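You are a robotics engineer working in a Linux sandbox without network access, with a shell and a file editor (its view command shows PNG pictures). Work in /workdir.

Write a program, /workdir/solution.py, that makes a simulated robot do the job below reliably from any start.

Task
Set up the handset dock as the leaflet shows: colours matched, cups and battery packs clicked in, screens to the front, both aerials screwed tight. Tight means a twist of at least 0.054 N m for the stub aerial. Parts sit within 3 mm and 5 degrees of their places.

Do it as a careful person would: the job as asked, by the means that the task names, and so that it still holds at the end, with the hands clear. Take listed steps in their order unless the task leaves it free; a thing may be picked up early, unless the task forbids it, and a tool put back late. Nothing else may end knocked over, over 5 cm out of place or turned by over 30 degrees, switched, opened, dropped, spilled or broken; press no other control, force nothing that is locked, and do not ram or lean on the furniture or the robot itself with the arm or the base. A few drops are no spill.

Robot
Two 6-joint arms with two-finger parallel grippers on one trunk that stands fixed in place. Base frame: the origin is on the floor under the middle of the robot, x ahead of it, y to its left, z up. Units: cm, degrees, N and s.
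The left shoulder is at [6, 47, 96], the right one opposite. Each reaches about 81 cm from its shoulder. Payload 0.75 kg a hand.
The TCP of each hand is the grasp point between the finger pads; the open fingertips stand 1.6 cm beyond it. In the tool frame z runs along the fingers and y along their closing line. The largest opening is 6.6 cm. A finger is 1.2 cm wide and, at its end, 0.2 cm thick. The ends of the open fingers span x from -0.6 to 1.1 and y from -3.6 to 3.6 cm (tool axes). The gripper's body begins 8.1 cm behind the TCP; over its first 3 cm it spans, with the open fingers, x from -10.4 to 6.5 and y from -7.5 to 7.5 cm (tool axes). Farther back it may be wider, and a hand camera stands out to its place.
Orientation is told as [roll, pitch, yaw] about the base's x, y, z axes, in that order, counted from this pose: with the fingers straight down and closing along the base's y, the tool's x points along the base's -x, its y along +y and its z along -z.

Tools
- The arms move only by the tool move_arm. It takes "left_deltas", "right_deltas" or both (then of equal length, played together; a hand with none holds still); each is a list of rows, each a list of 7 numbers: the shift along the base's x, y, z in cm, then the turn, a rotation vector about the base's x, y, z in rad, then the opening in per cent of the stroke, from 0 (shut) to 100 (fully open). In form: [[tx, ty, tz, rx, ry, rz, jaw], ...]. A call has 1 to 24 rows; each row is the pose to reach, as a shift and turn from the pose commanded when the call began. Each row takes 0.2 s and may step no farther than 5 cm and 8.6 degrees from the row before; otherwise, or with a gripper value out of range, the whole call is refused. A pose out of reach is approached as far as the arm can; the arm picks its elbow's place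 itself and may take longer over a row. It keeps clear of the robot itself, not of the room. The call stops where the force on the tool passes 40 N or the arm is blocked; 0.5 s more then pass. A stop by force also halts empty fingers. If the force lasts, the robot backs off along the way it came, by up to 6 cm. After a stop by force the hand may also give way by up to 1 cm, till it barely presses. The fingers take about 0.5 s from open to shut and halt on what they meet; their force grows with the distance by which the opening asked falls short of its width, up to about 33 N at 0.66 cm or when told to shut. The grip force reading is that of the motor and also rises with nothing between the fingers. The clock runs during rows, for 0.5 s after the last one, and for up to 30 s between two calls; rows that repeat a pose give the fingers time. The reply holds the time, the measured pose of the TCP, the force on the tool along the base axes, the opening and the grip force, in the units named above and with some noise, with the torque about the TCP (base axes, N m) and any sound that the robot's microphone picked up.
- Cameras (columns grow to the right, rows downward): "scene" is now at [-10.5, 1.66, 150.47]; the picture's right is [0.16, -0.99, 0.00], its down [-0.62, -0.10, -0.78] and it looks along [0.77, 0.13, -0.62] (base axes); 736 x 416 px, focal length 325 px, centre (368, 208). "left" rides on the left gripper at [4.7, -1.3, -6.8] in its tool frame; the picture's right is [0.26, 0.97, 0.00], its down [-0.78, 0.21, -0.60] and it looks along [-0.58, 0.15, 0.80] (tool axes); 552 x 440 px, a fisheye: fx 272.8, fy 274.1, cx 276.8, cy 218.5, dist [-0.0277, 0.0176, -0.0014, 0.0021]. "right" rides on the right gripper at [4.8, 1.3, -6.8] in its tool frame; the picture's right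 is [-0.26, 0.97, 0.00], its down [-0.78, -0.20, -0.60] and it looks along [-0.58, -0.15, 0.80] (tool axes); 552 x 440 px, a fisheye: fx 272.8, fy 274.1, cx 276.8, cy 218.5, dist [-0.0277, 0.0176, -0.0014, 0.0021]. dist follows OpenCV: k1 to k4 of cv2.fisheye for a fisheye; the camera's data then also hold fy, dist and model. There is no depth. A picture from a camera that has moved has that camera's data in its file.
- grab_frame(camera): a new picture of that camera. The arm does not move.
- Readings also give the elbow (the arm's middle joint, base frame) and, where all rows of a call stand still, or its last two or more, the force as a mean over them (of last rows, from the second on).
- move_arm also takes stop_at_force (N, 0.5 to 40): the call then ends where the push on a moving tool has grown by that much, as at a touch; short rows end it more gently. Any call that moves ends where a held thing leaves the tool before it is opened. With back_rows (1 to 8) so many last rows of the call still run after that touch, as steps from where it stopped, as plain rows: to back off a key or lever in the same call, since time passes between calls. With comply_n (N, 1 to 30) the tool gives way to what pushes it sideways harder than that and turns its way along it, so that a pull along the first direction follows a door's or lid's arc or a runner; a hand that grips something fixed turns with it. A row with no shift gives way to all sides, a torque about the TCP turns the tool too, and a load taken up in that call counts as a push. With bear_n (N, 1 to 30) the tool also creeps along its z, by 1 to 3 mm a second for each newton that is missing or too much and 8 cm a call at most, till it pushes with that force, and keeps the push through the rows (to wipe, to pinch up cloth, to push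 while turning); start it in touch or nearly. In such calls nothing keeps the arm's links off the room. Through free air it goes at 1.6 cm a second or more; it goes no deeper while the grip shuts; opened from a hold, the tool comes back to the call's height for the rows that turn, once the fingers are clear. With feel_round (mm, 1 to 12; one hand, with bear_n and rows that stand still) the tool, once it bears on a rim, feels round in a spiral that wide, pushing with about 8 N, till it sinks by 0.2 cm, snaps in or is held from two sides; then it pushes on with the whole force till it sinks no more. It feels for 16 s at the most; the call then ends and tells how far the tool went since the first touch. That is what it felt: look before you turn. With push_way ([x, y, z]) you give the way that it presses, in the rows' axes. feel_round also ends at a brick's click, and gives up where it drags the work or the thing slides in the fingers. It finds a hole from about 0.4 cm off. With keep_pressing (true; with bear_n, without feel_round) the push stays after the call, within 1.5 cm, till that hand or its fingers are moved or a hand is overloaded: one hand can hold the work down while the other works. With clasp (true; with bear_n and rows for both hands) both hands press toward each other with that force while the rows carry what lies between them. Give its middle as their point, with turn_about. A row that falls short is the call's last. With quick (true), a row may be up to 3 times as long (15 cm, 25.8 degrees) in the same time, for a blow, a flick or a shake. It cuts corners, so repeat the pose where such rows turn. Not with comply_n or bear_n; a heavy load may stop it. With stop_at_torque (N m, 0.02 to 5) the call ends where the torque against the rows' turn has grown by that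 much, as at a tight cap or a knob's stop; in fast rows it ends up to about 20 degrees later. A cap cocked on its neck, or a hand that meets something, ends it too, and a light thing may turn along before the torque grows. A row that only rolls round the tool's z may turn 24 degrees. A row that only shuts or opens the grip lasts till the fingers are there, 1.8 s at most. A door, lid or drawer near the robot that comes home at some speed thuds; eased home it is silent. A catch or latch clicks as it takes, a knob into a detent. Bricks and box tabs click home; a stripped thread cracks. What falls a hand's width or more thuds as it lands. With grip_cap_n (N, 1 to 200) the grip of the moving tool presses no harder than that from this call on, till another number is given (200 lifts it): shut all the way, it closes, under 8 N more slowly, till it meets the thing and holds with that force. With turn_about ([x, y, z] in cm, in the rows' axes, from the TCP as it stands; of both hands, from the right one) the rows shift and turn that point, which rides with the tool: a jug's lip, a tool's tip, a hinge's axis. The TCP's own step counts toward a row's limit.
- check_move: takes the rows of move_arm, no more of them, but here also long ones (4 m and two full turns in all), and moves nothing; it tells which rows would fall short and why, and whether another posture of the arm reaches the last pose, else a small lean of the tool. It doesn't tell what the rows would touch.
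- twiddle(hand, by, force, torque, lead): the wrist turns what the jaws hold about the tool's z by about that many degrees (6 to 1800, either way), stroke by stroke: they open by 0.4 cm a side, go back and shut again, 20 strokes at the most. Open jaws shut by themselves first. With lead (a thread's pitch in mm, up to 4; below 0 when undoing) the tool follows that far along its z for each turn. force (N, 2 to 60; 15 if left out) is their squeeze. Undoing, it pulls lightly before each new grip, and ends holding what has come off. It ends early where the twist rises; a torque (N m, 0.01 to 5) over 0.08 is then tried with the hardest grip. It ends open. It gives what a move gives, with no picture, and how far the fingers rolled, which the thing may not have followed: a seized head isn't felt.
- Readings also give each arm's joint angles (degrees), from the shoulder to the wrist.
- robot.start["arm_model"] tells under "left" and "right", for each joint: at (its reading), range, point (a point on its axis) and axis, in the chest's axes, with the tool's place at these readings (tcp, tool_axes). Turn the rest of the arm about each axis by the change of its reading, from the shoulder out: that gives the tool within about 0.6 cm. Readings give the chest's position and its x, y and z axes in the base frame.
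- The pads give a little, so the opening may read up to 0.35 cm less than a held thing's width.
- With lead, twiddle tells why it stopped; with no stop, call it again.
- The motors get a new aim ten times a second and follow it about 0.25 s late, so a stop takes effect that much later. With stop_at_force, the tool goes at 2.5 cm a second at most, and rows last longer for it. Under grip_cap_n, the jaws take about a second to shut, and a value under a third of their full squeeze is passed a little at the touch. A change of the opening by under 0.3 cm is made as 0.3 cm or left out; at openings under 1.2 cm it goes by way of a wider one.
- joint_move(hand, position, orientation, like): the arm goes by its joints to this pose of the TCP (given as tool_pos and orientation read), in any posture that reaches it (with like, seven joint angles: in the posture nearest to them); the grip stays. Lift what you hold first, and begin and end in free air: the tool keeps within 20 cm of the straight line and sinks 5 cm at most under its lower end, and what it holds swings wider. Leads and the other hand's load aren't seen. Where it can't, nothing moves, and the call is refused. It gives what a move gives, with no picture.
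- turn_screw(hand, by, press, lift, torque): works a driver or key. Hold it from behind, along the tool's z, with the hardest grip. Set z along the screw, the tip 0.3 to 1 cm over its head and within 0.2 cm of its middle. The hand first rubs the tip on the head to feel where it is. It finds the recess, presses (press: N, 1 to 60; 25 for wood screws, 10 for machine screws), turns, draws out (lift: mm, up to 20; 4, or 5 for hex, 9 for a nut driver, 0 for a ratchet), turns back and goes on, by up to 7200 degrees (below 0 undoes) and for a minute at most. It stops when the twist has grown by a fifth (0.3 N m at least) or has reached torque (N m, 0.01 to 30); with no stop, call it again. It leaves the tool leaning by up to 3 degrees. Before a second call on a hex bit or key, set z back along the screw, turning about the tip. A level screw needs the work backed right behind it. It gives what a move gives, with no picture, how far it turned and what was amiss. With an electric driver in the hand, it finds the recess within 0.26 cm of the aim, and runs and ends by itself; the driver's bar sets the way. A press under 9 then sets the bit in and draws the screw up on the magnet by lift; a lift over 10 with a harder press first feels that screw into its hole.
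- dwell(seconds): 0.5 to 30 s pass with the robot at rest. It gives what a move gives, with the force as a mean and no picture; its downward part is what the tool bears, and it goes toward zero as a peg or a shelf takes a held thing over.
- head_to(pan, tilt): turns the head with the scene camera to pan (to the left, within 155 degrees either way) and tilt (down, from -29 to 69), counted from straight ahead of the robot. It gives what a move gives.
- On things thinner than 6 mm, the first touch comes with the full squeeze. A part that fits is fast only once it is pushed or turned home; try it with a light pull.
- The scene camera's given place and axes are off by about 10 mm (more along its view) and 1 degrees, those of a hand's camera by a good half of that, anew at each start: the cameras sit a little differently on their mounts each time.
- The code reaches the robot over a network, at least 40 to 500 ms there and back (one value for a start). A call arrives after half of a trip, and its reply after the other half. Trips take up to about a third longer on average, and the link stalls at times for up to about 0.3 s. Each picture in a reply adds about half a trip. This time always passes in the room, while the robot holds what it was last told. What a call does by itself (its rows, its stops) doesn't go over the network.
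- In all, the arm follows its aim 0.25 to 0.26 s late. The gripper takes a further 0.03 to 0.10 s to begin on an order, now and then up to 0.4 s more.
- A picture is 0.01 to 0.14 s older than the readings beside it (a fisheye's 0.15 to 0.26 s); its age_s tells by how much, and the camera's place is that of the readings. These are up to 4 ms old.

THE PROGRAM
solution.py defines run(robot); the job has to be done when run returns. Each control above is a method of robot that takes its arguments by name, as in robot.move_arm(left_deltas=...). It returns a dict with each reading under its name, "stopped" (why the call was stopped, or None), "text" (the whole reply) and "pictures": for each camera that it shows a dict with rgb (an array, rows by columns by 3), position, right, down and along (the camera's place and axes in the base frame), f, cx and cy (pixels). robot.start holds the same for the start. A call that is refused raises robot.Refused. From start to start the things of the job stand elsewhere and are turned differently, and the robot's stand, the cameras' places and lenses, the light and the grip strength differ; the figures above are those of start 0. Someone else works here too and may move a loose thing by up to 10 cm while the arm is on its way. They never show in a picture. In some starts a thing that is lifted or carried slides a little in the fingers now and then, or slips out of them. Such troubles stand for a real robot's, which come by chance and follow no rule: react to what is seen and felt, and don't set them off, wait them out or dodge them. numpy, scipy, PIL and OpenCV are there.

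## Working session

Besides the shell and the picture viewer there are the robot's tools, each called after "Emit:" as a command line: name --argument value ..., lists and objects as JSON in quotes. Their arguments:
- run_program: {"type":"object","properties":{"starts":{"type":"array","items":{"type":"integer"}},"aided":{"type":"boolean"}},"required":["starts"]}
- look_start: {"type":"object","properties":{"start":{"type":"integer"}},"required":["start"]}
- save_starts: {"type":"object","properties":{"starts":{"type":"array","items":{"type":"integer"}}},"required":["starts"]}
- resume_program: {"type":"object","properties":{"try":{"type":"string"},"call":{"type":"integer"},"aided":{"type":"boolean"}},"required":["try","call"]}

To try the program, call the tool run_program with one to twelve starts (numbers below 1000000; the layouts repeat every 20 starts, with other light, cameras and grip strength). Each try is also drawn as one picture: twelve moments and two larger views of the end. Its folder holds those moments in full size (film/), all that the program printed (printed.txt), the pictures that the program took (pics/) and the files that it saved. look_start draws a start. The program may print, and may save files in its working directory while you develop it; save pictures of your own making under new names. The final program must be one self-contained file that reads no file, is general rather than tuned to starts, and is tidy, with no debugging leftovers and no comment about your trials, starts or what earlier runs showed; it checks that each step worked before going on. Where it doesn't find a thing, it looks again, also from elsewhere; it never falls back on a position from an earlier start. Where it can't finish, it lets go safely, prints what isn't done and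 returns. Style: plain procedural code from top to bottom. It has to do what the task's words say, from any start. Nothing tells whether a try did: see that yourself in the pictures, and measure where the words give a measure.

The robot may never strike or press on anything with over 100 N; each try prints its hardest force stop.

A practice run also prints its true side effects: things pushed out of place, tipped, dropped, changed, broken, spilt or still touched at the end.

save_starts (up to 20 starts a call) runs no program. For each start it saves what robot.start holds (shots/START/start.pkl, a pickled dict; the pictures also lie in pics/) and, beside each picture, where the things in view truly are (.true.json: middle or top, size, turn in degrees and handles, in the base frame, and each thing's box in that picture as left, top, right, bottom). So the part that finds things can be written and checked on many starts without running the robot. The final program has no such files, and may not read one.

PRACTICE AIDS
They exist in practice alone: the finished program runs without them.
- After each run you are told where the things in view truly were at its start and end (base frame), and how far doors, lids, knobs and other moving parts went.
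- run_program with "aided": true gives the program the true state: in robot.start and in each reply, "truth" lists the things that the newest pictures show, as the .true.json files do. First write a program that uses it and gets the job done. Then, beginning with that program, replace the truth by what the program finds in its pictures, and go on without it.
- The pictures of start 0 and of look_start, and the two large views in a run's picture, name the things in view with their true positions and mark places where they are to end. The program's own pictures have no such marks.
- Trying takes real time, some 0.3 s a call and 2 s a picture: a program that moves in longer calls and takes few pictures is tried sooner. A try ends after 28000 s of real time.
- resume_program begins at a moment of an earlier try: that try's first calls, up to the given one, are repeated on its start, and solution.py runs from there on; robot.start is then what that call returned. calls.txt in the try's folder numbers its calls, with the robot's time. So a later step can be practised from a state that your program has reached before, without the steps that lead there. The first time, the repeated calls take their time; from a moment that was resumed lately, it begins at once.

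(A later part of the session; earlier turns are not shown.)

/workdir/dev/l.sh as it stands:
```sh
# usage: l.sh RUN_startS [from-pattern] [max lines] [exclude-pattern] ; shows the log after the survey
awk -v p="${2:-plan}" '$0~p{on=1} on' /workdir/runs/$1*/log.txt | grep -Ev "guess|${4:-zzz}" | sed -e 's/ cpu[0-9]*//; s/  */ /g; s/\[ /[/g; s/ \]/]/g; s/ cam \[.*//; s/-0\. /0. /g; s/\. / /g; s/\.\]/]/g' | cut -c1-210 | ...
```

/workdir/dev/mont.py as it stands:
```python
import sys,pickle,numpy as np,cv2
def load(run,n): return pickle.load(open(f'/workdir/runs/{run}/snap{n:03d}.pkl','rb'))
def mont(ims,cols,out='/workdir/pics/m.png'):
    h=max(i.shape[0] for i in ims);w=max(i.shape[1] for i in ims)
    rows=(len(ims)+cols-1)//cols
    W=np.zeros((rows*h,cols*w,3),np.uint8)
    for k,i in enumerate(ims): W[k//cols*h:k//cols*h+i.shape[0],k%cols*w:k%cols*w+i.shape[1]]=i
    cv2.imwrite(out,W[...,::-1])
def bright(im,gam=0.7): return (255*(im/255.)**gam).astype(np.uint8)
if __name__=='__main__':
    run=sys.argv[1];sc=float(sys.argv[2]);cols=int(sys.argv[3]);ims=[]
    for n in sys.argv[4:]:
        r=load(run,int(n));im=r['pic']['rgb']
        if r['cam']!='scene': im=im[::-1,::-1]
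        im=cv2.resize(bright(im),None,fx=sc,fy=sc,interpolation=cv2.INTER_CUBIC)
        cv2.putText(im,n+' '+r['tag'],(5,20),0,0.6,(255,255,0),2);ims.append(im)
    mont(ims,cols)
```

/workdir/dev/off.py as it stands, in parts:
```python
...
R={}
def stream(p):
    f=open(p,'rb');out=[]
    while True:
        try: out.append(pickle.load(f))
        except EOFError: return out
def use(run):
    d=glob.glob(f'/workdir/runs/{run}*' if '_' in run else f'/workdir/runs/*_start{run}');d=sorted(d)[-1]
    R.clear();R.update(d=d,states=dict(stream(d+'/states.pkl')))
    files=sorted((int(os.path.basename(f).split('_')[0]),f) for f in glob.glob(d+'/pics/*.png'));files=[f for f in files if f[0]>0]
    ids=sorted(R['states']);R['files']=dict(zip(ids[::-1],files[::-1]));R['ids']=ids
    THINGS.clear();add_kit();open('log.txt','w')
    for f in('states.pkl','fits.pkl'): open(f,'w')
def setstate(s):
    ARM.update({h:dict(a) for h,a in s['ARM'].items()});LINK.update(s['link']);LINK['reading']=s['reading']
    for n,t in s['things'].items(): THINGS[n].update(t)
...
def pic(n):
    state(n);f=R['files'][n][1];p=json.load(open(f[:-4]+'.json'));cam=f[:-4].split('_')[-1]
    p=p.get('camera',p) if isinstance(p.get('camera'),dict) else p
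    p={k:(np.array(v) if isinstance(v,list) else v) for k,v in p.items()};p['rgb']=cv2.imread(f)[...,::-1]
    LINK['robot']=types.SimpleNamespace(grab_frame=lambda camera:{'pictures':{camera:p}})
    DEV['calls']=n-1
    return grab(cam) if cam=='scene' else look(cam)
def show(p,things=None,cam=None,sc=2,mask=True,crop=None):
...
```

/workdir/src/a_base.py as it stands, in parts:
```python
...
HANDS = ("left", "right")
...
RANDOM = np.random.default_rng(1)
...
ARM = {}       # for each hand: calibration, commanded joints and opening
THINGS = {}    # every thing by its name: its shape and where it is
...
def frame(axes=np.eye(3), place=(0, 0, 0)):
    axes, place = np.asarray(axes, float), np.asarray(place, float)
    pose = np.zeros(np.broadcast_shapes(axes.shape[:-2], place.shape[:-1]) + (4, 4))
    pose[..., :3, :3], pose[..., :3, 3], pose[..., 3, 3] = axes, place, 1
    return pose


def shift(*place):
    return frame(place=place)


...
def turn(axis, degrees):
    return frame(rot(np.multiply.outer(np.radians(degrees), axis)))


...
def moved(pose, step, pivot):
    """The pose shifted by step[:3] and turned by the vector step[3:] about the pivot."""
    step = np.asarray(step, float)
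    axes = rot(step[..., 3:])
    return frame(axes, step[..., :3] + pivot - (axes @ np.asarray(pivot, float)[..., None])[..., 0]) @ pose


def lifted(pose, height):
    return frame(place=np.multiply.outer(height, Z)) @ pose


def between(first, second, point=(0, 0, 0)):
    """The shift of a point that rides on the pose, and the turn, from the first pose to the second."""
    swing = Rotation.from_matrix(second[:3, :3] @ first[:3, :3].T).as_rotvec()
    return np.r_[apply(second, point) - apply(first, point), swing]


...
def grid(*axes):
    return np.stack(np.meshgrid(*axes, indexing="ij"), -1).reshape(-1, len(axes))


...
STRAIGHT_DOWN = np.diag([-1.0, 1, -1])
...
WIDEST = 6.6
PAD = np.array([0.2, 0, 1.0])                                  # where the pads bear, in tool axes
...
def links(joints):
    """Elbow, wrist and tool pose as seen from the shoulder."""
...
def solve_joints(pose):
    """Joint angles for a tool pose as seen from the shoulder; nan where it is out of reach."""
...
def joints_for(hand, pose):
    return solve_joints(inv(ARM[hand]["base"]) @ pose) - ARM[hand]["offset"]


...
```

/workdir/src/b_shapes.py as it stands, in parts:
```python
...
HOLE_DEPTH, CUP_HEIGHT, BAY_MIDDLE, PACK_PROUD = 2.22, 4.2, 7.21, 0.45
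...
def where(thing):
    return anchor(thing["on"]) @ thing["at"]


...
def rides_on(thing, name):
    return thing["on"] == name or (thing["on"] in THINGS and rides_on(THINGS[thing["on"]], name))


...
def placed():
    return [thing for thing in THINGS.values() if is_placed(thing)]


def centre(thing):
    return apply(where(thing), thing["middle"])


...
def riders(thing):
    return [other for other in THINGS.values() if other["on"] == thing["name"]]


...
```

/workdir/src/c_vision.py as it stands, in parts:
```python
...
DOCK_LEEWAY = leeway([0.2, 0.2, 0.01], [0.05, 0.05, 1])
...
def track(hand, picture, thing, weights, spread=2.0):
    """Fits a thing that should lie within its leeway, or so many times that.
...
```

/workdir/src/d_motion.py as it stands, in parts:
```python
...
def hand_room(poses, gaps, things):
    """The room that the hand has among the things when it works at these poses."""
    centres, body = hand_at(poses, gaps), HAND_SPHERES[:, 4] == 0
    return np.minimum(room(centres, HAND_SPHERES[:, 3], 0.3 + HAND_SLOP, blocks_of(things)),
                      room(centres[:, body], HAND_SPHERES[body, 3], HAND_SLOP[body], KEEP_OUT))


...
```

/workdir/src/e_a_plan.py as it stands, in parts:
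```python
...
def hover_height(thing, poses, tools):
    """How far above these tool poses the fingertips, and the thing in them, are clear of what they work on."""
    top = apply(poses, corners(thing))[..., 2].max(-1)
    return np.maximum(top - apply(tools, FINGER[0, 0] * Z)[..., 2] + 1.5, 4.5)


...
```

```bash
sleep 45; cat /tmp/r1.txt; cd /workdir/dev; sh l.sh 022_start33 "ATTEMPT aerial" 400 "TRUTH| fit |final" | grep -E "stroke|ATTEMPT|arc|ON|!!|DONE" | cut -c1-120 | head -50; grep "TRUTH  dock" ../runs/022_start33/log.txt | awk -F'[][]' '{print $2, $4, $6, $7}' | awk '$1>620 && $1<860' | cut -c1-110 | awk '{if($1!=l)print; l=$1}'
```

```text
start33 739 f314 dock None True 0.61/190 e0 0.28 e 0.66  0
start33 849 f436 dock None False 0.00/113 e0 2.91 e 2.91  0
start33 866 f454 dock None False 0.00/94 e0 2.91 e 2.91  0
start33 881 f472 dock None False 0.05/130 e0 2.91 e 2.91  0
start33 896 f490 dock None False 0.00/92 e0 2.91 e 2.91  0
start33 910 f515 dock None False 0.04/211 e0 2.91 e 2.91  0
start33 925 f545 dock None False 0.04/234 e0 2.91 e 2.91  0
start33 957 f576 dock None False 0.04/130 e0 2.91 e 2.91  0
start33 973 f594 dock None False 0.05/143 e0 2.91 e 2.91  0
start33 986 f612 dock None False 0.10/149 e0 2.91 e 2.91  0
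start33 1000 f630 dock None False 0.12/153 e0 2.91 e 2.91  0
start33 1015 f648 dock None False 0.14/128 e0 2.91 e 2.91  0
start33 1031 f666 dock None False 0.03/149 e0 2.91 e 2.91  0
start33 1046 f684 dock None False 0.08/126 e0 2.91 e 2.91  0
start33 1136 f759 dock None False 0.08/220 e0 2.91 e 2.91  0
start33 1149 f776 dock None False 0.06/268 e0 2.91 e 2.91  0
start33 1164 f806 dock None False 0.06/286 e0 2.91 e 2.91  0
start33 1179 f836 dock None False 0.11/308 e0 2.91 e 2.91  0
start33 1194 f866 dock None False 0.01/253 e0 2.91 e 2.91  0
start33 1209 f896 dock None False 0.05/248 e0 2.91 e 2.91  0
start33 1225 f926 dock None False 0.05/246 e0 2.91 e 2.91  0
start33 1240 f956 dock None False 0.01/282 e0 2.91 e 2.91  0
start33 1255 f986 dock None False 0.10/294 e0 2.91 e 2.91  0
start33 1270 f1016 dock None False 0.06/274 e0 2.91 e 2.91  0
start33 1285 f1046 dock None False 0.01/264 e0 2.91 e 2.91  0
start33 1302 f1076 dock None False 0.07/255 e0 2.91 e 2.91  0
start33 1317 f1106 dock None False 0.06/207 e0 2.91 e 2.91  0
start33 1332 f1136 dock None False 0.12/298 e0 2.91 e 2.91  0
start33 1347 f1166 dock None False 0.02/250 e0 2.91 e 2.91  0
start33 1362 f1196 dock None False 0.01/296 e0 2.91 e 2.91  0
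fixture 44 ok 15 sup [0.   0.   0.01 0.08] err [2.91 2.91 2.91 2.91]
[663 1023s] ATTEMPT aerial 2 left [0 0 0]
[676 1035s] ON [0.21 -0.21 0.87] [1.3 0 0.5] F [1 1 8] gap 1.07
[678 1037s] ATTEMPT aerial 2 left [0 0 0]
[688 1045s] ON [0.13 -0.11 0.87] [0.7 -0.1 0.3] F [-5 4 5] gap 1.07
[690 1048s] ATTEMPT aerial 2 left [0.2 0 0]
[698 1054s] ON [0.43 -0.09 0.89] [0.7 0 0] F [0 0 8] gap 1.07
[700 1056s] ATTEMPT aerial 2 left [-0.17 0.14 0]
[710 1064s] ON [-0.02 -0.01 0.49] [0.6 -0.1 -0.1] F [2 -1 5] gap 1.07
[710 1064s] arc 20 70
[712 1069s] stroke -0.07 -49.61 49.53 0 [-0.08, 0.07, 0.11] 1.09
[717 1080s] stroke 20.23 -49.86 119.62 0 [0.03, 0.1, 0.08] 1.09
[722 1091s] stroke 20.07 -50.09 189.78 0 [-0.05, -0.05, 0.08] 1.09
[727 1101s] stroke 20.26 -49.87 259.9 0 [-0.06, 0.05, 0.1] 1.09
[732 1112s] stroke 20.25 -49.95 330.11 0 [-0.01, 0.09, 0.16] 1.09
[737 1124s] stroke 20.2 -50.04 400.34 0 [-0.07, 0.07, 0.1] 1.09
[742 1136s] stroke 20.22 -49.83 470.4 0 [-0.07, 0.04, 0.12] 1.08
[747 1148s] stroke 20.35 -49.93 540.67 0 [0.04, 0.13, 0.12] 1.08
[752 1159s] stroke 20.21 -50.04 610.92 0 [0.06, 0.12, 0.11] 1.09
[757 1168s] stroke 20.17 -50.11 681.2 0 [-0.05, 0.07, 0.12] 1.09
[762 1178s] stroke 20.06 -50.41 751.67 0 [0.0, 0.01, 0.1] 1.08
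[767 1190s] stroke 20.18 -49.69 821.55 0 [-0.05, -0.02, 0.17] 1.07
[774 1204s] stroke 21.07 -48.99 891.61 0 [-0.11, -0.07, 0.2] 1.07
[781 1220s] stroke 22.64 -48.01 962.26 0 [-0.06, -0.18, 0.28] 0.99
[788 1237s] stroke 28.08 -48.67 1039.02 0 [-0.11, 0.02, 0.12] 0.0
[795 1255s] stroke 28.34 -48.21 1115.56 0 [-0.11, -0.01, 0.12] 0.0
[845 1341s] ATTEMPT aerial 1 left [0 0 0]
[855 1352s] ON [-0.1 0.21 0.04] [0.5 0.2 -0.3] F [-5 2 -2] gap 1.05
[857 1355s] ATTEMPT aerial 1 left [0 0 0]
[866 1363s] ON [-0.23 0.09 0.17] [0.3 0.2 -0.1] F [-6 4 1] gap 1.05
[868 1366s] ATTEMPT aerial 1 left [0.2 0 0]
[877 1374s] ON [-0.01 0.18 -0.02] [0.6 0.3 -0.1] F [-1 1 -2] gap 1.05
[879 1377s] ATTEMPT aerial 1 left [-0.17 0.14 0]
[886 1383s] ON [-0.41 0.31 0.04] [0.3 0.4 -0.1] F [-7 3 2] gap 1.05
[888 1386s] ATTEMPT aerial 1 left [0.04 -0.24 0]
[896 1393s] ON [-0.1 -0.16 0.23] [0.4 0 -0.1] F [0 0 1] gap 1.05
[896 1393s] arc 15 65
[898 1399s] stroke -0.0 -49.5 49.5 0 [-0.05, 0.08, 0.1] 1.08
[903 1410s] stroke 14.92 -49.86 114.28 0 [0.05, 0.02, 0.09] 0.91
[908 1420s] stroke 15.34 -49.61 179.23 0 [0.02, 0.09, 0.07] 0.91
[913 1432s] stroke 15.36 -49.82 244.42 0 [0.0, 0.08, 0.1] 0.9
[918 1443s] stroke 15.08 -49.69 309.19 0 [-0.01, -0.02, 0.06] 0.9
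[922 1450s] !! move_arm stopped in row 2 (left hand): the held thing left the tool; the commanded pose is now the measur
[923 1454s] stroke 15.1 -49.43 373.72 0 [-0.02, 0.01, 0.04] 0.0
[928 1463s] stroke 15.46 -49.3 438.48 0 [0.04, 0.08, 0.11] 0.0
[954 1519s] ATTEMPT aerial 1 left [0 0 0]
[964 1529s] ON [-0.04 0.08 0.03] [0.7 0.4 0.1] F [5 -2 -5] gap 1.07
[966 1532s] ATTEMPT aerial 1 left [0 0 0]
[973 1538s] ON [-0.09 0.14 0.09] [0.7 0.2 -0.1] F [-3 1 3] gap 1.07
[975 1541s] ATTEMPT aerial 1 left [0.2 0 0]
[982 1547s] ON [0.1 0.11 -0.01] [0.7 0.2 0] F [0 0 -2] gap 1.07
621 957s cpu55 0. 0. 2. -0.02 -0.03 -0.02  yaw 0.0 tilt 0
663 1023s cpu57 0. 0. 2. -0.03 -0.02 -0.02  yaw 0.0 tilt 0
666 1026s cpu57 0. 0. 2.  0.01 -0.08 -0.02  yaw 0.0 tilt 0
676 1035s cpu58 0. 0. 2. -0.03 -0.01 -0.02  yaw 0.0 tilt 0
680 1038s cpu58 0. 0. 2. -0.06 -0.01 -0.01  yaw 0.0 tilt 0
688 1045s cpu58 0. 0. 2. -0.07  0.01 -0.02  yaw 0.0 tilt 0
692 1049s cpu58 0. 0. 2. -0.04 -0.02 -0.02  yaw 0.0 tilt 0
698 1054s cpu58 0. 0. 2. -0.04 -0.03 -0.02  yaw 0.0 tilt 0
703 1058s cpu59 0. 0. 2. -0.04 -0.01 -0.02  yaw 0.0 tilt 0
710 1064s cpu59 0. 0. 2. -0.04  0.01 -0.02  yaw 0.0 tilt 0
714 1070s cpu59 0. 0. 2. -0.14 -0.01 -0.02  yaw 0.0 tilt 0
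719 1081s cpu60 -0.1  0.   2.  -0.01 -0.02 -0.02  yaw 0.0 tilt 0
724 1092s cpu61 -0.2  0.1  2.   0.09 -0.1  -0.02  yaw 1.0 tilt 0
729 1102s cpu62 -0.3  0.1  2.   0.09 -0.26 -0.04  yaw 1.0 tilt 0
734 1114s cpu63 -0.3  0.1  2.   0.12 -0.31 -0.04  yaw 1.0 tilt 0
739 1125s cpu64 -0.4  0.1  2.   0.24 -0.34 -0.04  yaw 1.0 tilt 0
744 1138s cpu64 -0.4  0.1  2.   0.27 -0.34 -0.04  yaw 2.0 tilt 0
749 1149s cpu65 -0.5  0.2  2.   0.36 -0.48 -0.04  yaw 2.0 tilt 0
754 1160s cpu66 -0.6  0.2  2.   0.49 -0.5  -0.04  yaw 2.0 tilt 0
759 1170s cpu67 -0.7  0.2  2.   0.77 -0.61 -0.03  yaw 3.0 tilt 0
764 1180s cpu68 -0.8  0.2  2.   0.83 -0.6  -0.03  yaw 3.0 tilt 0
769 1191s cpu69 -0.9  0.2  2.   0.73 -0.7  -0.02  yaw 3.0 tilt 0
776 1206s cpu70 -0.9  0.2  2.   0.81 -0.81 -0.06  yaw 3.0 tilt 0
783 1221s cpu71 -1.3  0.3  2.   0.99 -0.91 -0.05  yaw 5.0 tilt 0
790 1238s cpu72 -3.3  0.3  2.   2.93 -0.9  -0.05  yaw 13.0 tilt 0
797 1256s cpu73 -3.1  0.2  2.   2.81 -0.81 -0.05  yaw 12.0 tilt 0
845 1341s cpu76 -3.1  0.2  2.   2.8  -0.79 -0.05  yaw 12.0 tilt 0
849 1346s cpu77 -3.1  0.2  2.   2.82 -0.8  -0.05  yaw 12.0 tilt 0
855 1352s cpu78 -3.1  0.2  2.   2.67 -0.81 -0.05  yaw 12.0 tilt 0
859 1356s cpu80 -3.1  0.2  2.   2.82 -0.8  -0.05  yaw 12.0 tilt 0
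```

```bash
cd /workdir/dev && cat > /tmp/v1.py <<'EOF'
import sys,re;sys.path.insert(0,'/workdir/dev')
from off import *
ims=[]
for run in ('022_start21','022_start22','022_start25','022_start33','022_start31'):
    use(run);L=open(R['d']+'/log.txt').read()
    print(run,re.findall(r'final charging dock (.*)',L)[:1])
    for n in R['ids'][-2:]:
        for trial in range(3):
            p=pic(n);d=THINGS['dock'];hand=p['id'][1]
            if trial: d['at']=moved(d['at'],RANDOM.uniform(-1,1,6)*[7,7,0,0,0,0.15],np.zeros(3))
            s=centre(d)
            r=track(hand,p,d,DOCK_LEEWAY);print('  ',n,s[:2],r,round(d['support'],2),round(d['shown']),centre(d)[:2],np.degrees(between(np.eye(4),d['at'])[5]).round(1))
        if len(ims)<4: ims.append(show(p,[d],None,1))
mont(ims,4)
EOF
python3 /tmp/v1.py
```

```text
022_start21 ['[-4.  -1.5  2. ] yaw 14.0 tilt 0']
   1142 [-3.15 -1.47] True 0.93 842 [-3.63 -1.43] 14.0
   1142 [-3.02  4.91] True 0.93 842 [-3.89 -1.34] 13.9
   1142 [ 2.05 -2.77] True 0.93 840 [-3.97 -1.34] 13.9
   1145 [-3.15 -1.47] True 0.94 745 [-3.62 -1.46] 13.7
   1145 [-6.54 -6.67] True 0.93 751 [-3.49 -1.13] 13.9
   1145 [1.18 4.28] True 0.94 748 [-3.52 -1.14] 13.9
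022_start22 ['[-0.2 -0.4  2. ] yaw 1.0 tilt 0']
   1228 [-0.09  0.05] True 0.94 764 [-0.14 -0.16] 1.5
   1228 [1.08 0.72] True 0.94 764 [-0.19 -0.2 ] 1.5
   1228 [-4.91 -0.15] True 0.94 764 [-0.24 -0.21] 1.5
   1231 [-0.09  0.05] True 0.97 707 [-0.18 -0.14] 1.4
   1231 [-0.74  6.13] True 0.97 709 [-0.02  0.04] 1.5
   1231 [ 3.41 -6.25] True 0.97 710 [0.   0.06] 1.5
022_start25 ['[-0.1 -1.2  2. ] yaw 4.0 tilt 0']
   1440 [-0.79 -1.11] True 0.95 769 [-0.39 -1.18] 3.7
   1440 [ 1.93 -1.92] True 0.95 769 [-0.02 -1.05] 3.8
   1440 [-7.47  3.58] True 0.95 769 [-0.05 -0.99] 3.8
   1443 [-0.79 -1.11] True 0.88 676 [-0.43 -1.12] 3.8
   1443 [-4.2  -0.46] True 0.88 674 [-0.18 -1.05] 3.7
   1443 [-2.52  4.09] True 0.88 674 [-0.19 -1.07] 3.7
022_start33 ['[-3.1  0.2  2. ] yaw 12.0 tilt 0']
   1374 [-0.31 -0.61] True 0.93 584 [-3.04  0.28] 12.3
   1374 [ 4.48 -3.48] True 0.93 582 [-2.96  0.24] 12.2
   1374 [6.29 0.8 ] True 0.93 584 [-3.03  0.28] 12.3
   1377 [-0.31 -0.61] True 0.93 843 [-3.1   0.28] 12.3
   1377 [0.14 0.64] True 0.93 841 [-3.13  0.31] 12.3
   1377 [-4.77 -2.73] True 0.93 841 [-3.1   0.28] 12.3
022_start31 ['[0. 0. 2.] yaw 0.0 tilt 0']
   727 [-0.02  0.01] True 0.93 861 [-0.    0.04] 0.1
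   727 [-4.54 -6.8 ] True 0.93 860 [0.27 0.03] -0.1
   727 [-1.31 -2.24] True 0.94 873 [-0.58 -0.6 ] -0.2
   730 [-0.02  0.01] True 0.96 873 [-0.01  0.02] -0.1
   730 [ 0.11 -3.4 ] True 0.96 873 [0.02 0.11] -0.1
   730 [-0.44  4.69] True 0.96 873 [-0.01  0.07] -0.0
```

```bash
cd /workdir/dev && for r in 21 22 25 33; do echo $r $(grep -o "ATTEMPT [a-z]* [a-z0-9]*" ../runs/022_start$r/log.txt | uniq -c | awk '{print substr($3,1,1) substr($4,1,2) ":" $1}'); done; grep -h -E " (ON|land|hover) " ../runs/022_start2[125]/log.txt | grep -B2 " ON " | sed -e 's/ cpu[0-9]*//; s/  */ /g' | cut -c1-100 | head -40; (python3 rep.py 022_start20 dock > /tmp/r1.txt 2>&1 &) ; python3 rep.py 022_start31 dock; sleep 10; cat /tmp/r1.txt
```

```text
21 gcu:1 bcu:1 ycu:1 p1:1 gha:1 p2:1 bha:1 p3:1 yha:1 gst:3 bst:1 yst:1 a2:1 a1:14
22 gcu:1 bcu:1 ycu:1 p1:1 gha:1 p3:1 bha:1 p2:1 yha:1 gst:3 bst:1 yst:1 a2:1 a1:16
25 gcu:1 bcu:1 ycu:1 p1:1 gha:1 p2:1 bha:1 p3:1 yha:1 gst:1 bst:2 yst:1 a2:1 a1:3
33 gcu:1 bcu:1 ycu:1 p2:1 gha:1 p1:1 bha:1 p3:1 yha:2 gst:1 bst:1 yst:1 a2:4 a1:21
[720 1292s] hover [ 0.02 -0.01 1.19] [-0.1 0.3 -0.1] F [ 2. -2. 3.] gap 1.04
[723 1295s] land [-0.03 -0.05 0.51] [-0.1 -0.1 -0.1] F [-1. 1. 5.] gap 1.04
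[724 1295s] ON [-0.03 0. 0.5 ] [ 0.5 0. -0. ] F [-1. 1. 5.] gap 1.04
[921 1704s] hover [ 0.11 -0.05 1.04] [ 0.1 -0. -0.1] F [ 4. -8. -6.] gap 0.97
[924 1707s] land [ 0.36 -0.15 1.1 ] [-0.6 -0.5 -0. ] F [-2. -4. 6.] gap 0.97
[925 1707s] ON [-0.47 0.5 1.1 ] [ 6.2 4.9 -3.2] F [-2. -4. 6.] gap 0.97
[940 1730s] hover [0.82 1.18 1.06] [ 0.2 -0.1 1.7] F [-2. 5. 0.] gap 0.97
[943 1735s] land [1.02 1.16 0.67] [-0. -0.5 1.6] F [1. 4. 6.] gap 0.97
[944 1735s] ON [2.4 0.23 0.39] [-3.4 -2.6 -1.9] F [1. 4. 6.] gap 0.97
[959 1757s] hover [1.04 0.84 0.99] [ 0.3 -0.3 0.7] F [ 4. 10. -4.] gap 0.97
[962 1761s] land [1.19 0.52 1.01] [-0.7 -0.3 1.5] F [ 3. 10. 7.] gap 0.97
[963 1761s] ON [1.58 0.44 1. ] [-0.4 -0.3 0.8] F [ 3. 10. 7.] gap 0.97
[978 1781s] hover [1.11 0.23 2.14] [-0.9 -0.9 0.7] F [ 7. 8. 13.] gap 0.97
[981 1785s] land [1.19 0.09 2.09] [-1.5 -1.2 0.9] F [ 5. 11. 22.] gap 0.97
[982 1785s] ON [1.5 0.02 2.14] [-1.4 -1.2 0.4] F [ 5. 11. 22.] gap 0.97
[997 1805s] hover [1.05 0.15 2.12] [-1. -1.1 1. ] F [14. 13. 20.] gap 0.95
[1000 1810s] land [1.12 0.05 2.13] [-1.4 -1.4 0.9] F [ 6. 18. 28.] gap 0.95
[1001 1810s] ON [ 1.55 -0.06 2.13] [-1.5 -1.3 0.1] F [ 6. 18. 28.] gap 0.95
[1016 1832s] hover [ 1.29 -0.34 1.85] [-0.9 -0.9 1.1] F [14. 6. 24.] gap 0.97
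[1019 1836s] land [ 1.28 -0.47 1.84] [-1.6 -1.2 0.6] F [12. 11. 30.] gap 0.97
[1020 1836s] ON [1.33 0.31 1.86] [-0.9 -1.3 0.6] F [12. 11. 30.] gap 0.97
[1030 1850s] hover [1.23 0.56 1.83] [-0.8 -1.2 0.9] F [ 1. 0. -1.] gap 0.98
[1033 1855s] land [1.36 0.44 1.84] [-1.4 -1.5 1.3] F [ 1. 4. 12.] gap 0.97
[1034 1855s] ON [1.35 0.38 1.84] [-2.2 -1.2 1.3] F [ 1. 4. 12.] gap 0.97
[1049 1876s] hover [1.4 0.07 2.09] [-1. -0.8 1.7] F [ 2. 10. 14.] gap 0.97
[1052 1881s] land [ 1.47 -0.08 2.07] [-1.7 -0.9 1.7] F [ 2. 10. 21.] gap 0.97
[1053 1881s] ON [ 1.46 -0.07 2.09] [-1.7 -0.7 1.7] F [ 2. 10. 21.] gap 0.97
[1068 1900s] hover [1.31 0.47 1.88] [-0.3 -1.4 0. ] F [ 6. 10. 17.] gap 0.98
[1071 1905s] land [1.37 0.34 1.88] [-1. -1.8 -0.3] F [ 8. 10. 25.] gap 0.97
[1072 1905s] ON [1.39 0.42 1.9 ] [-0.6 -0.9 -0.3] F [ 8. 10. 25.] gap 0.97
[1096 1946s] hover [ 1.86 2.77 -0.45] [ 5.5 -8.4 -14.3] F [ 1. 0. -4.] gap 0.97
[1099 1952s] land [ 1. 2.9 -1.56] [ 6.1 -8. -15.3] F [-4. 5. -1.] gap 0.97
[1100 1952s] ON [ 1.72 3.51 -1.36] [ 6.3 -8. -14.7] F [-4. 5. -1.] gap 0.97
[1112 1986s] hover [ 0.91 7.42 -2.94] [ 11.9 -15.3 -39.1] F [-0. 2. -5.] gap 0.97
[1115 1995s] land [ 0.51 7.4 -4.63] [ 11.9 -13.7 -39. ] F [-1. 1. -4.] gap 0.97
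[1116 1995s] ON [ 0.82 7.02 -4.25] [ 11.9 -13.6 -37.9] F [-1. 1. -4.] gap 0.97
--
[735 1353s] hover [-0.02 0.05 0.95] [ 0.2 0.1 -0.1] F [ 8. -5. -2.] gap 1.03
[738 1357s] land [-0. -0.04 0.46] [-0.2 -0.2 -0.2] F [-8. 6. 4.] gap 1.03
[739 1357s] ON [-0.04 -0.04 0.46] [-0.1 -0.2 -0.1] F [-8. 6. 4.] gap 1.03
fixture 25 ok 25 sup [0.9  0.92 0.94 0.98] err [0.04 0.08 0.09 0.09]
start20 600 f200 dock None True 0.97/674 e0 0.03 e 0.68  0
fixture 21 ok 21 sup [0.85 0.86 0.92 0.97] err [0.09 0.12 0.46 0.68]
```

```bash
cd /workdir/dev && grep -h -E "pinch|PINCH" ../runs/022_start{20,31,25,21}/log.txt | sed -e 's/ cpu[0-9]*//; s/  */ /g' | cut -c1-170; tail -5 ../runs/022_start20/printed.txt; tail -4 ../runs/022_start20/log.txt | cut -c1-200; tail -3 ../runs/022_start20/calls.txt | cut -c1-300; cat > /tmp/v1.py <<'EOF'
import sys,re;sys.path.insert(0,'/workdir/dev')
from off import *
for run in ('022_start20','022_start31'):
    use(run);s=stream(R['d']+'/steps.pkl')[-1][2];setstate(s);h=THINGS['green handset']
    for hand in HANDS: ARM[hand]['base']=ARM[hand]['stand']
    lean,roll,pitch,flip,y,z=grid([0,5,9],np.arange(-60,61,2.5),np.arange(-10,11,2.5),[-90,90],[-0.8,0,0.8],[0,0.8,1.6]).T
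    poses=turn(Y,-lean)@frame(place=np.c_[np.full(len(y),0.55),y,BAY_MIDDLE+z])@turn(X,roll)@turn(Y,pitch)@turn(Z,flip)@frame(STRAIGHT_DOWN)@shift(*-PAD)
    tools=where(h)@poses;jaws=np.full(len(poses),WIDEST)
    own=hand_room(tools,jaws,[h]+riders(h));oth=hand_room(tools,jaws,[t for t in placed() if t is not h and not rides_on(t,h['name'])])
    for hand in HANDS:
        q=np.degrees(joints_for(hand,tools));hh=hover_height(h,where(h),tools);q2=np.degrees(joints_for(hand,lifted(tools,hh)))
        for L in (0,5,9):
            for P in (0,2.5,5,7.5):
                k=np.flatnonzero((lean==L)&(abs(pitch)==P)&(oth>0.2)&np.isfinite(q[:,2])&(abs(q[:,5])<165)&(q[:,4]>20))
                if len(k):
                    k=k[q[k,2].argmax()];print(run[-2:],hand,L,P,'roll',roll[k],'y z',y[k],z[k],'q',q[k].round(),'hover',hh[k].round(1),q2[k,2].round(),'own',own[k].round(2),oth[k].round(2))
EOF
python3 /tmp/v1.py | sed 's/  */ /g'
```

```text
[595 1157s] pinch green handset left 4.54 [ 0.22 -0.41 -0.88] [0.55 0.8 8.81] [ -38. 54. 41. -13. 57. -129.]
[608 1191s] PINCH 3.88 [-0.58 -0.5 0.19 0. 0.01 -0.01]
[611 1197s] pinch green handset left 6.04 [ 0.34 -0.32 -0.88] [0.55 0.8 8.01] [ -40. 53. 44. -2. 52. -136.]
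[612 1198s] pinch green handset left 5.98 [ 0.34 -0.32 -0.88] [0.55 0.8 8.01] [ -40. 53. 45. -2. 51. -136.]
[658 1167s] pinch green handset right 5.0 [ 0.26 0.41 -0.88] [ 0.55 -0.8 8.81] [ 38. 53. 45. 8. 55. 129.]
[670 1197s] PINCH 3.86 [-0.07 -0.05 0.18 -0. 0. 0. ]
[673 1202s] pinch green handset right 5.36 [ 0.3 0.33 -0.9 ] [ 0.55 -0.8 8.01] [ 40. 54. 42. 1. 56. 134.]
[683 1222s] PINCH 3.98 [-0.31 -0.06 -0.39 -0. 0.02 0. ]
[686 1227s] pinch green handset right 5.98 [ 0.34 0.32 -0.88] [0.55 0. 8.81] [ 42. 54. 42. -2. 55. 136.]
[695 1246s] PINCH 4.1 [-0.15 -0.09 -0.12 -0. 0.01 -0. ]
[698 1251s] pinch green handset right 6.02 [ 0.26 0.41 -0.88] [ 0.55 -0.8 8.81] [ 38. 53. 44. 8. 55. 129.]
[707 1270s] PINCH 3.86 [-0.15 -0.12 -0.29 -0.01 0.01 0. ]
[710 1275s] pinch green handset right 6.06 [ 0.34 0.32 -0.88] [0.55 0. 8.01] [ 42. 54. 43. -2. 54. 136.]
[720 1295s] PINCH 4.29 [-0.02 0.13 0.06 0. 0. 0.01]
[498 891s] pinch green handset left 0.07 [ 0. -0.17 -0.98] [0.55 0. 7.21] [ -41. 46. 55. -9. 74. -130.]
[510 921s] PINCH 3.41 [-0.16 0.02 -0.12 -0. 0.01 0. ]
[513 926s] pinch blue handset left 0.0 [ 0. 0. -1.] [0.55 0. 7.21] [-35. 38. 71. -1. 74. 54.]
[523 950s] PINCH 3.41 [-0.18 0.01 0.07 0. 0.01 -0. ]
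[526 955s] pinch yellow handset right 0.02 [ 0. 0.5 -0.87] [0.55 0. 7.21] [ 39. 45. 63. 25. 60. 113.]
[537 982s] PINCH 3.41 [-0.15 -0.06 -0.29 -0. 0. 0. ]
[451 804s] pinch green handset right 0.0 [ 0. 0.17 -0.98] [0.55 0. 7.21] [ 40. 43. 61. 10. 69. 129.]
[461 827s] PINCH 3.42 [-0.19 0. 0.19 -0. 0.01 0. ]
[464 832s] pinch blue handset left 0.02 [ 0. -0.5 -0.87] [0.55 0. 7.21] [-40. 45. 62. -27. 57. 66.]
[474 859s] PINCH 3.42 [-0.11 0.06 0.04 0. 0.01 -0. ]
[477 864s] pinch yellow handset right 0.0 [ 0. 0. -1.] [0.55 0. 7.21] [ 34. 34. 76. 2. 69. 126.]
[487 889s] PINCH 3.42 [-0.19 0.05 0.19 0. 0.01 -0. ]
    u, s, vh = gufunc(a, signature=signature)
               ~~~~~~^^^^^^^^^^^^^^^^^^^^^^^^
    raise LinAlgError("SVD did not converge")
numpy.linalg.LinAlgError: SVD did not converge
[608 1191s cpu51] PINCH 3.88 [-0.58 -0.5   0.19  0.    0.01 -0.01]
[611 1197s cpu52] pinch green handset left 6.04 [ 0.34 -0.32 -0.88] [0.55 0.8  8.01] [ -40.   53.   44.   -2.   52. -136.]
[612 1198s cpu52]   !! move_arm None ['left hand out of reach, approached as far as the arm can: row 2 (row 2: the arm is stretched; short by 1.9 cm and 2.0 degrees)']
[612 1198s cpu52] pinch green handset left 5.98 [ 0.34 -0.32 -0.88] [0.55 0.8  8.01] [ -40.   53.   45.   -2.   51. -136.]
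611 1196.7 s move_arm
612 1198.5 s move_arm
613 1200.1 s joint_move
20 left 0 7.5 roll -25.0 y z 0.8 1.6 q [ -37. 61. 28. -16. 68. -128.] hover 6.4 nan own 1.0 0.3
20 left 5 0 roll -25.0 y z 0.8 1.6 q [ -36. 62. 24. -18. 72. -126.] hover 6.4 nan own 1.0 0.36
20 left 5 2.5 roll -25.0 y z 0.8 1.6 q [ -37. 58. 33. -17. 65. -126.] hover 6.4 nan own 0.94 0.39
20 left 5 5 roll -25.0 y z 0.8 1.6 q [ -38. 55. 40. -16. 60. -126.] hover 6.4 24.0 own 0.8 0.4
20 left 5 7.5 roll -25.0 y z 0.8 1.6 q [ -38. 52. 45. -14. 55. -126.] hover 6.4 33.0 own 0.64 0.38
20 left 9 0 roll -25.0 y z 0.8 1.6 q [ -38. 54. 40. -17. 61. -124.] hover 6.4 26.0 own -0.41 0.41
20 left 9 2.5 roll -25.0 y z 0.8 1.6 q [ -38. 52. 46. -15. 56. -124.] hover 6.4 34.0 own -0.54 0.39
20 left 9 5 roll -25.0 y z 0.8 1.6 q [ -39. 50. 50. -14. 52. -125.] hover 6.4 40.0 own -0.68 0.38
20 left 9 7.5 roll -25.0 y z 0.8 1.6 q [ -39. 48. 54. -12. 47. -126.] hover 6.4 45.0 own -0.8 0.42
20 right 9 5 roll 25.0 y z -0.8 1.6 q [ 41. 62. 26. 12. 64. 127.] hover 6.4 nan own -0.68 0.38
20 right 9 7.5 roll 25.0 y z -0.8 1.6 q [ 41. 58. 34. 10. 58. 128.] hover 6.4 nan own -0.8 0.42
31 right 0 7.5 roll 25.0 y z -0.8 1.6 q [ 37. 62. 25. 13. 71. 128.] hover 6.4 nan own 1.0 0.3
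31 right 5 0 roll 25.0 y z -0.8 1.6 q [ 36. 64. 21. 14. 76. 126.] hover 6.4 nan own 1.0 0.36
31 right 5 2.5 roll 25.0 y z -0.8 1.6 q [ 37. 59. 32. 13. 68. 125.] hover 6.4 nan own 0.94 0.39
31 right 5 5 roll 25.0 y z -0.8 1.6 q [ 37. 56. 39. 12. 63. 125.] hover 6.4 22.0 own 0.8 0.4
31 right 5 7.5 roll 25.0 y z -0.8 1.6 q [ 38. 53. 44. 11. 58. 125.] hover 6.4 32.0 own 0.64 0.38
31 right 9 0 roll 25.0 y z -0.8 1.6 q [ 38. 55. 39. 13. 63. 123.] hover 6.4 23.0 own -0.41 0.41
31 right 9 2.5 roll 25.0 y z -0.8 1.6 q [ 38. 52. 45. 12. 59. 123.] hover 6.4 33.0 own -0.54 0.39
31 right 9 5 roll 25.0 y z -0.8 1.6 q [ 39. 50. 49. 10. 54. 124.] hover 6.4 40.0 own -0.68 0.38
31 right 9 7.5 roll 25.0 y z -0.8 1.6 q [ 39. 48. 53. 9. 50. 125.] hover 6.4 45.0 own -0.8 0.42
```

```bash
cd /workdir/dev && cat > /tmp/v1.py <<'EOF'
import sys,re;sys.path.insert(0,'/workdir/dev')
from off import *
use('022_start20')
for c in stream(R['d']+'/calls.pkl'):
    if 596<=c['n']<=613:
        rows=c['rows'];end=None
        if rows is not None:
            P=links(c['before'])[2];end=np.degrees(solve_joints(moved(P,np.array(rows[-1][:6]),P[:3,3]))).round(1)
        print(c['n'],c['name'][:5],len(rows or []),'q',np.degrees(c['q']).round(1),'aim',end,'bias',np.degrees(c['bias']).round(1)[:3],np.round(c['F']),c['gap'])
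EOF
python3 /tmp/v1.py | sed 's/  */ /g'; sh l.sh 022_start20 "^.44[0-9]" 22 "final"; sh l.sh 022_start31 "^.47[0-9]" 22 "final"
```

```text
596 move_ 13 q [ 28.9 11. 79.9 -26.5 61. 41.8] aim [ 28.5 9.2 80.2 -26.4 60.8 41.5] bias [-0. -0.2 0.2] [8. 5. 1.] 6.6
597 move_ 13 q [ 0. -22.7 103.2 -0.1 79.8 0.2] aim [ -0.3 -23.6 102.9 -0. 79.9 -0.1] bias [-0. -0.2 0.2] [4. 1. 3.] 6.6
598 move_ 13 q [-26.7 27.4 51.4 -9.1 71.8 -92.3] aim [-27. 27.5 48.7 -9.1 72.5 -93.1] bias [-0. -0. 0.4] [-11. 7. -6.] 6.6
599 move_ 12 q [ -37.7 58.5 20.5 -12.4 72.7 -132.1] aim [ -38.1 54.2 26.4 -12.5 69.5 -132.1] bias [-0. -0. 0.4] [-7. 5. -1.] 6.6
601 move_ 2 q [ -36.7 60.2 14.6 -12.3 75.8 -131.6] aim [ -36.7 55.4 21.9 -12.7 71.6 -130.5] bias [-0. -0.2 0.5] [-7. 3. 0.] 6.6
602 move_ 5 q [ -37.4 56.7 28.1 -12.9 66.9 -129.3] aim [ -37.3 53.2 29.9 -13.2 65.8 -129.1] bias [-0.1 -0.4 0.7] [ 16. -12. 0.] 6.6
603 move_ 3 q [ -36.8 56.2 32.6 -13.2 63.1 -128.5] aim [ -36.7 52.6 34.8 -13.5 61.6 -128.2] bias [-0. -0.6 0.9] [ 16. -12. -0.] 6.6
604 move_ 3 q [ -36.9 55.2 38.1 -13.8 58.4 -127.2] aim [ -37.3 52.6 38.3 -13.9 57.9 -127.3] bias [-0.1 -0.7 1. ] [ 16. -12. -0.] 6.6
605 move_ 2 q [ -36.9 55.2 38.3 -13.6 58.2 -127.5] aim [ -37.3 54.2 38.3 -13.7 57.6 -127.7] bias [-0.1 -0.7 0.9] [-8. 7. 0.] 6.6
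606 move_ 2 q [ -37.3 55.4 38. -13.7 58.7 -127.6] aim [ -37.3 54.2 38.3 -13.7 57.6 -127.7] bias [-0.1 -0.6 0.8] [-13. 10. -0.] 4.61
607 move_ 2 q [ -37.5 55.5 37.7 -13.8 59. -127.8] aim [ -37.3 54.2 38.3 -13.7 57.6 -127.7] bias [-0.1 -0.6 0.8] [-15. 11. 0.] 4.2
608 move_ 2 q [ -37.6 55.5 37.7 -13.7 59. -127.9] aim [ -37.3 54.2 38.3 -13.7 57.6 -127.7] bias [-0.1 -0.6 0.8] [-1. 1. 6.] 3.88
609 move_ 2 q [ -37.6 55.5 37.8 -13.3 58.2 -127.9] aim [ -37.3 54.2 38.3 -13.7 57.6 -127.7] bias [-0.1 -0.6 0.8] [ 3. -3. 3.] 6.58
610 move_ 5 q [ -37.6 54.7 33.1 -12.8 62.3 -128.7] aim [ -37.7 52.5 35.2 -13. 60.2 -128.6] bias [-0.1 -0.6 0.8] [-12. 10. -3.] 6.58
611 move_ 3 q [ -37.1 59.6 17.3 -12.3 73.7 -131.1] aim [ -37.7 57.4 19.5 -12.1 72.3 -131.4] bias [-0.1 -0.4 1. ] [-8. 7. -2.] 6.58
612 move_ 15 q [ -37.4 61.2 13. -11.9 76. -131.8] aim [ -40.7 51.3 32.2 -1.7 63.8 -136.2] bias [-0.3 -0.6 1.1] [ 1. -1. -2.] 6.58
613 joint 0 q [nan nan nan nan nan nan] aim None bias [0. 0. 0.] [ 2. -1. -3.] 6.58
[440 866s] fit 168 [440] | blue handset 0.90 439 [-0.02 0.01 0.01] [0.1 0.1 0.2]
[440 866s] TRUTH blue handset [-0.1 11.2 14] mine-true [-0.02 0.07 0.07] yaw 179.0 tilt 90
[440 866s] fit 169 [440] | dock 0.88 47 [0 -0.02 -0] [0 0 0]
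[440 866s] TRUTH dock [-0.1 0 2] mine-true [0.06 0.08 -0.01] yaw 0.0 tilt 0
[442 870s] hover [-0.14 0.12 3.92] [-0.1 -0.1 0] F [1 -2 2] gap 5.14
[443 871s] lower 2.85 0 [-0.14 0.12 3.26] [-0.2 -0.3 0] F [0 -1 2] gap 5.14
[444 873s] lower 2.85 2 [-0.1 0.08 2.98] [-0.3 -0.4 0] F [1 -2 0] gap 5.14
[445 874s] lower 1.90 0 [-0.13 0.07 2.35] [-0.4 -0.4 -0] F [2 -2 2] gap 5.14
[446 876s] lower 1.90 2 [-0.23 0.09 1.96] [-0.2 -0.2 -0.1] F [-2 2 2] gap 5.14
[447 877s] lower 0.95 0 [0.03 0.04 1.57] [-0.4 -0.7 0.1] F [-2 1 2] gap 5.14
[448 879s] lower 0.95 2 [0.04 0.02 1.52] [-0.7 -0.5 0.1] F [1 -2 6] gap 5.14
[449 880s] lower 0.95 4 [0.03 0.02 1.48] [-0.9 -0.6 0.3] F [3 -2 6] gap 5.14
[451 884s] ATTEMPT blue handset left [0.04 -0.24 0]
[454 887s] fit 170 [454] | blue handset 0.90 457 [0 0 0] [-0.2 -0.6 0.1]
[454 887s] TRUTH blue handset [0.1 10.8 14.2] mine-true [0.07 0.1 0.07] yaw 179.0 tilt 89
[454 887s] fit 171 [454] | dock 0.92 48 [-0.01 0.01 -0] [0 0 0]
[454 887s] TRUTH dock [-0.1 0 2] mine-true [0.05 0.09 -0.01] yaw 0.0 tilt 0
[455 889s] hover [0.04 -0.3 3.95] [-0.2 -0.1 -0.1] F [-7 7 -0] gap 5.14
[456 891s] lower 2.85 0 [0.25 -0.4 3.43] [-0.5 -0.6 0.2] F [-1 0 4] gap 5.14
[457 892s] lower 2.85 2 [0.25 -0.41 3.42] [-0.3 -0.6 0] F [-3 2 8] gap 5.14
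[458 893s] lower 2.85 4 [0.24 -0.43 3.4] [-0.5 -0.5 -0] F [0 0 8] gap 5.14
[460 897s] ASIDE blue handset 5.14
[470 834s] lower 0.95 2 [0.04 0.02 1.62] [-0.8 -0.6 0.2] F [-1 2 4] gap 5.15
[471 836s] lower 0.95 4 [0.04 0.02 1.6] [-0.8 -0.6 0.2] F [0 0 8] gap 5.15
[473 839s] ATTEMPT blue handset left [0.04 -0.24 0]
[476 842s] fit 195 [476] | blue handset 0.88 463 [-0.02 0.03 -0.02] [0 0.1 -0]
[476 842s] TRUTH blue handset [0 10.7 14] mine-true [0.08 0.13 0.11] yaw 178.0 tilt 90
[476 842s] fit 196 [476] | dock 0.92 45 [-0.01 0 -0] [0 0 0]
[476 842s] TRUTH dock [0 0 2] mine-true [-0.01 0.05 -0.02] yaw 0.0 tilt 0
[478 844s] hover [0.01 -0.25 3.61] [-0.2 0.1 -0] F [1 -3 -1] gap 5.15
[479 846s] lower 2.85 0 [0.13 -0.27 3.47] [0.1 -0.4 -0] F [-2 4 4] gap 5.15
[480 847s] lower 2.85 2 [0.21 -0.4 3.46] [-0.3 -0.5 0] F [-1 0 6] gap 5.15
[481 848s] lower 2.85 4 [0.21 -0.4 3.46] [-0.4 -0.5 0] F [0 -2 8] gap 5.15
[483 851s] ASIDE blue handset 5.15
[486 859s] fit 197 [486] | blue handset 0.91 483 [-0.01 0.03 0.11] [-1.5 -0.2 -0.2]
[486 859s] TRUTH blue handset [-12.4 24 7.3] mine-true [-0.07 0.13 0.05] yaw 240.0 tilt 178
[489 864s] down [-0.15 0.01 0.01] [0.1 -0.1 0] F [-8 4 4] M [0.09, 0.08, 0.01] gap 5.15
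[490 865s] down [-0.15 -0.01 -0] [0.2 -0.1 -0.2] F [2 0 3] M [-0.01, 0.3, -0.11] gap 5.15
[494 871s] plan blue handset left total 0.46 pick 0.06 place 0.23 to [0.01 11.05 9.55] [0 0 1] grasp [0.01 0 6.99] dir [-0.35 -0.61 -0.71] [0.71 0 -0.71] [-48 47 65 47 46 103]
[497 880s] fit 198 [497] | blue handset 0.95 444 [0.13 -0.05 0] [-0.1 0 -0.1]
[497 880s] TRUTH blue handset [-12.4 23.9 2.7] mine-true [0.05 0.02 -0.06] yaw 240.0 tilt 179
[501 884s] fit 199 [501] | blue handset 0.68 145 [0 0.03 0] [0 -0.1 -0.3]
[501 884s] TRUTH blue handset [-12.4 23.9 2.7] mine-true [0.05 0.05 -0.06] yaw 240.0 tilt 179
[501 884s] fit 200 [501] | blue handset 0.67 149 [-0.27 0.08 -0] [0 -0.1 -6.8]
```

```bash
cd /workdir/dev && sh l.sh 022_start20 "plan blue handset" 48 "final| fit " | grep -v "TRUTH dock" | cut -c1-190; python3 off.py 022_start20 1 3 0 440 454
```

```text
[375 750s] plan blue handset left total 3.07 pick 0.21 place 0.26 to [-12.5 18 6.51] [0 0 1] grasp [-0.02 0 9] dir [0 0 -1] [-0.5 -0.87 -0] [-12 57 80 -77 99 137]
[377 753s] TRUTH blue handset [2.5 30.5 1.3] mine-true [-0.05 0.16 0.02] yaw 2.0 tilt 0
[381 759s] TRUTH blue handset [2.5 30.5 1.3] mine-true [-0.09 0.16 0.02] yaw 2.0 tilt 0
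[392 781s] TRUTH blue handset [-12.5 17.9 11.9] mine-true [-0.06 0.07 -0.06] yaw 240.0 tilt 90
[396 788s] down [0.01 0.05 -0.05] [0.2 -0.1 -0] F [-9 2 2] M [0.08, 0.02, 0.16] gap 5.14
[397 790s] down [0.01 -0.01 -0.1] [0 -0.1 -0] F [-9 2 3] M [0.03, 0.04, 0.11] gap 5.14
[398 791s] down [0.01 -0.04 -0.11] [-0.1 0 -0.2] F [-9 2 7] M [0.25, 0.12, 0.02] gap 5.14
[402 798s] plan blue handset left total 0.43 pick 0.06 place 0.23 to [-0.09 11.09 9.55] [0 0 1] grasp [0.01 0 6.99] dir [0.35 0.61 -0.71] [0.71 0 -0.71] [-45 39 81 53 35 -84]
[406 813s] TRUTH blue handset [-12.5 17.9 6.5] mine-true [-0.04 0.16 0] yaw 239.0 tilt 90
[411 820s] TRUTH blue handset [-12.5 17.9 6.5] mine-true [-0.08 0.1 0.01] yaw 239.0 tilt 90
[417 833s] TRUTH blue handset [0 11 17.8] mine-true [-0.06 0.07 0.11] yaw 181.0 tilt 90
[417 833s] ATTEMPT blue handset left [0 0 0]
[420 837s] TRUTH blue handset [0 11 13.8] mine-true [0.01 0.16 0.12] yaw 181.0 tilt 90
[421 840s] hover [-0.02 -0.08 3.95] [0.2 -0.1 -0.2] F [1 -2 0] gap 5.14
[422 841s] lower 2.85 0 [0.04 -0.28 3.42] [-0.3 -0.3 -0.4] F [1 -1 3] gap 5.14
[423 842s] lower 2.85 2 [0.03 -0.28 3.38] [-0.6 -0.3 -0] F [-5 4 6] gap 5.14
[424 844s] lower 2.85 4 [0.04 -0.28 3.38] [-0.6 -0.3 0.1] F [-6 4 8] gap 5.14
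[426 848s] ATTEMPT blue handset left [0.2 0 0]
[428 849s] TRUTH blue handset [0.2 10.9 13.9] mine-true [0.01 0.12 0.09] yaw 179.0 tilt 90
[432 856s] hover [0.22 -0.08 3.84] [-0.1 -0.1 -0.2] F [0 -1 -2] gap 5.14
[433 857s] lower 2.85 0 [0.38 -0.08 3.43] [-0.3 -0.5 0.3] F [1 -1 3] gap 5.14
[434 858s] lower 2.85 2 [0.41 -0.09 3.41] [0 -0.5 -0.2] F [0 0 6] gap 5.14
[435 860s] lower 2.85 4 [0.44 -0.1 3.4] [-0.1 -0.7 -0.2] F [0 0 9] gap 5.14
[437 863s] ATTEMPT blue handset left [-0.17 0.14 0]
[440 866s] TRUTH blue handset [-0.1 11.2 14] mine-true [-0.02 0.07 0.07] yaw 179.0 tilt 90
[442 870s] hover [-0.14 0.12 3.92] [-0.1 -0.1 0] F [1 -2 2] gap 5.14
[443 871s] lower 2.85 0 [-0.14 0.12 3.26] [-0.2 -0.3 0] F [0 -1 2] gap 5.14
[444 873s] lower 2.85 2 [-0.1 0.08 2.98] [-0.3 -0.4 0] F [1 -2 0] gap 5.14
[445 874s] lower 1.90 0 [-0.13 0.07 2.35] [-0.4 -0.4 -0] F [2 -2 2] gap 5.14
[446 876s] lower 1.90 2 [-0.23 0.09 1.96] [-0.2 -0.2 -0.1] F [-2 2 2] gap 5.14
[447 877s] lower 0.95 0 [0.03 0.04 1.57] [-0.4 -0.7 0.1] F [-2 1 2] gap 5.14
[448 879s] lower 0.95 2 [0.04 0.02 1.52] [-0.7 -0.5 0.1] F [1 -2 6] gap 5.14
[449 880s] lower 0.95 4 [0.03 0.02 1.48] [-0.9 -0.6 0.3] F [3 -2 6] gap 5.14
[451 884s] ATTEMPT blue handset left [0.04 -0.24 0]
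[454 887s] TRUTH blue handset [0.1 10.8 14.2] mine-true [0.07 0.1 0.07] yaw 179.0 tilt 89
[455 889s] hover [0.04 -0.3 3.95] [-0.2 -0.1 -0.1] F [-7 7 -0] gap 5.14
[456 891s] lower 2.85 0 [0.25 -0.4 3.43] [-0.5 -0.6 0.2] F [-1 0 4] gap 5.14
[457 892s] lower 2.85 2 [0.25 -0.41 3.42] [-0.3 -0.6 0] F [-3 2 8] gap 5.14
[458 893s] lower 2.85 4 [0.24 -0.43 3.4] [-0.5 -0.5 -0] F [0 0 8] gap 5.14
[460 897s] ASIDE blue handset 5.14
[462 901s] TRUTH blue handset [0.4 29.9 14.4] mine-true [-0.05 0.13 0.03] yaw 209.0 tilt 90
[467 910s] down [-0.09 0.04 0.04] [0 0 -0] F [-6 3 1] M [0.03, 0.05, 0.06] gap 5.14
[468 912s] down [-0.07 0.01 0.02] [-0.1 0 0] F [-7 4 2] M [-0.07, 0.08, -0.07] gap 5.14
```

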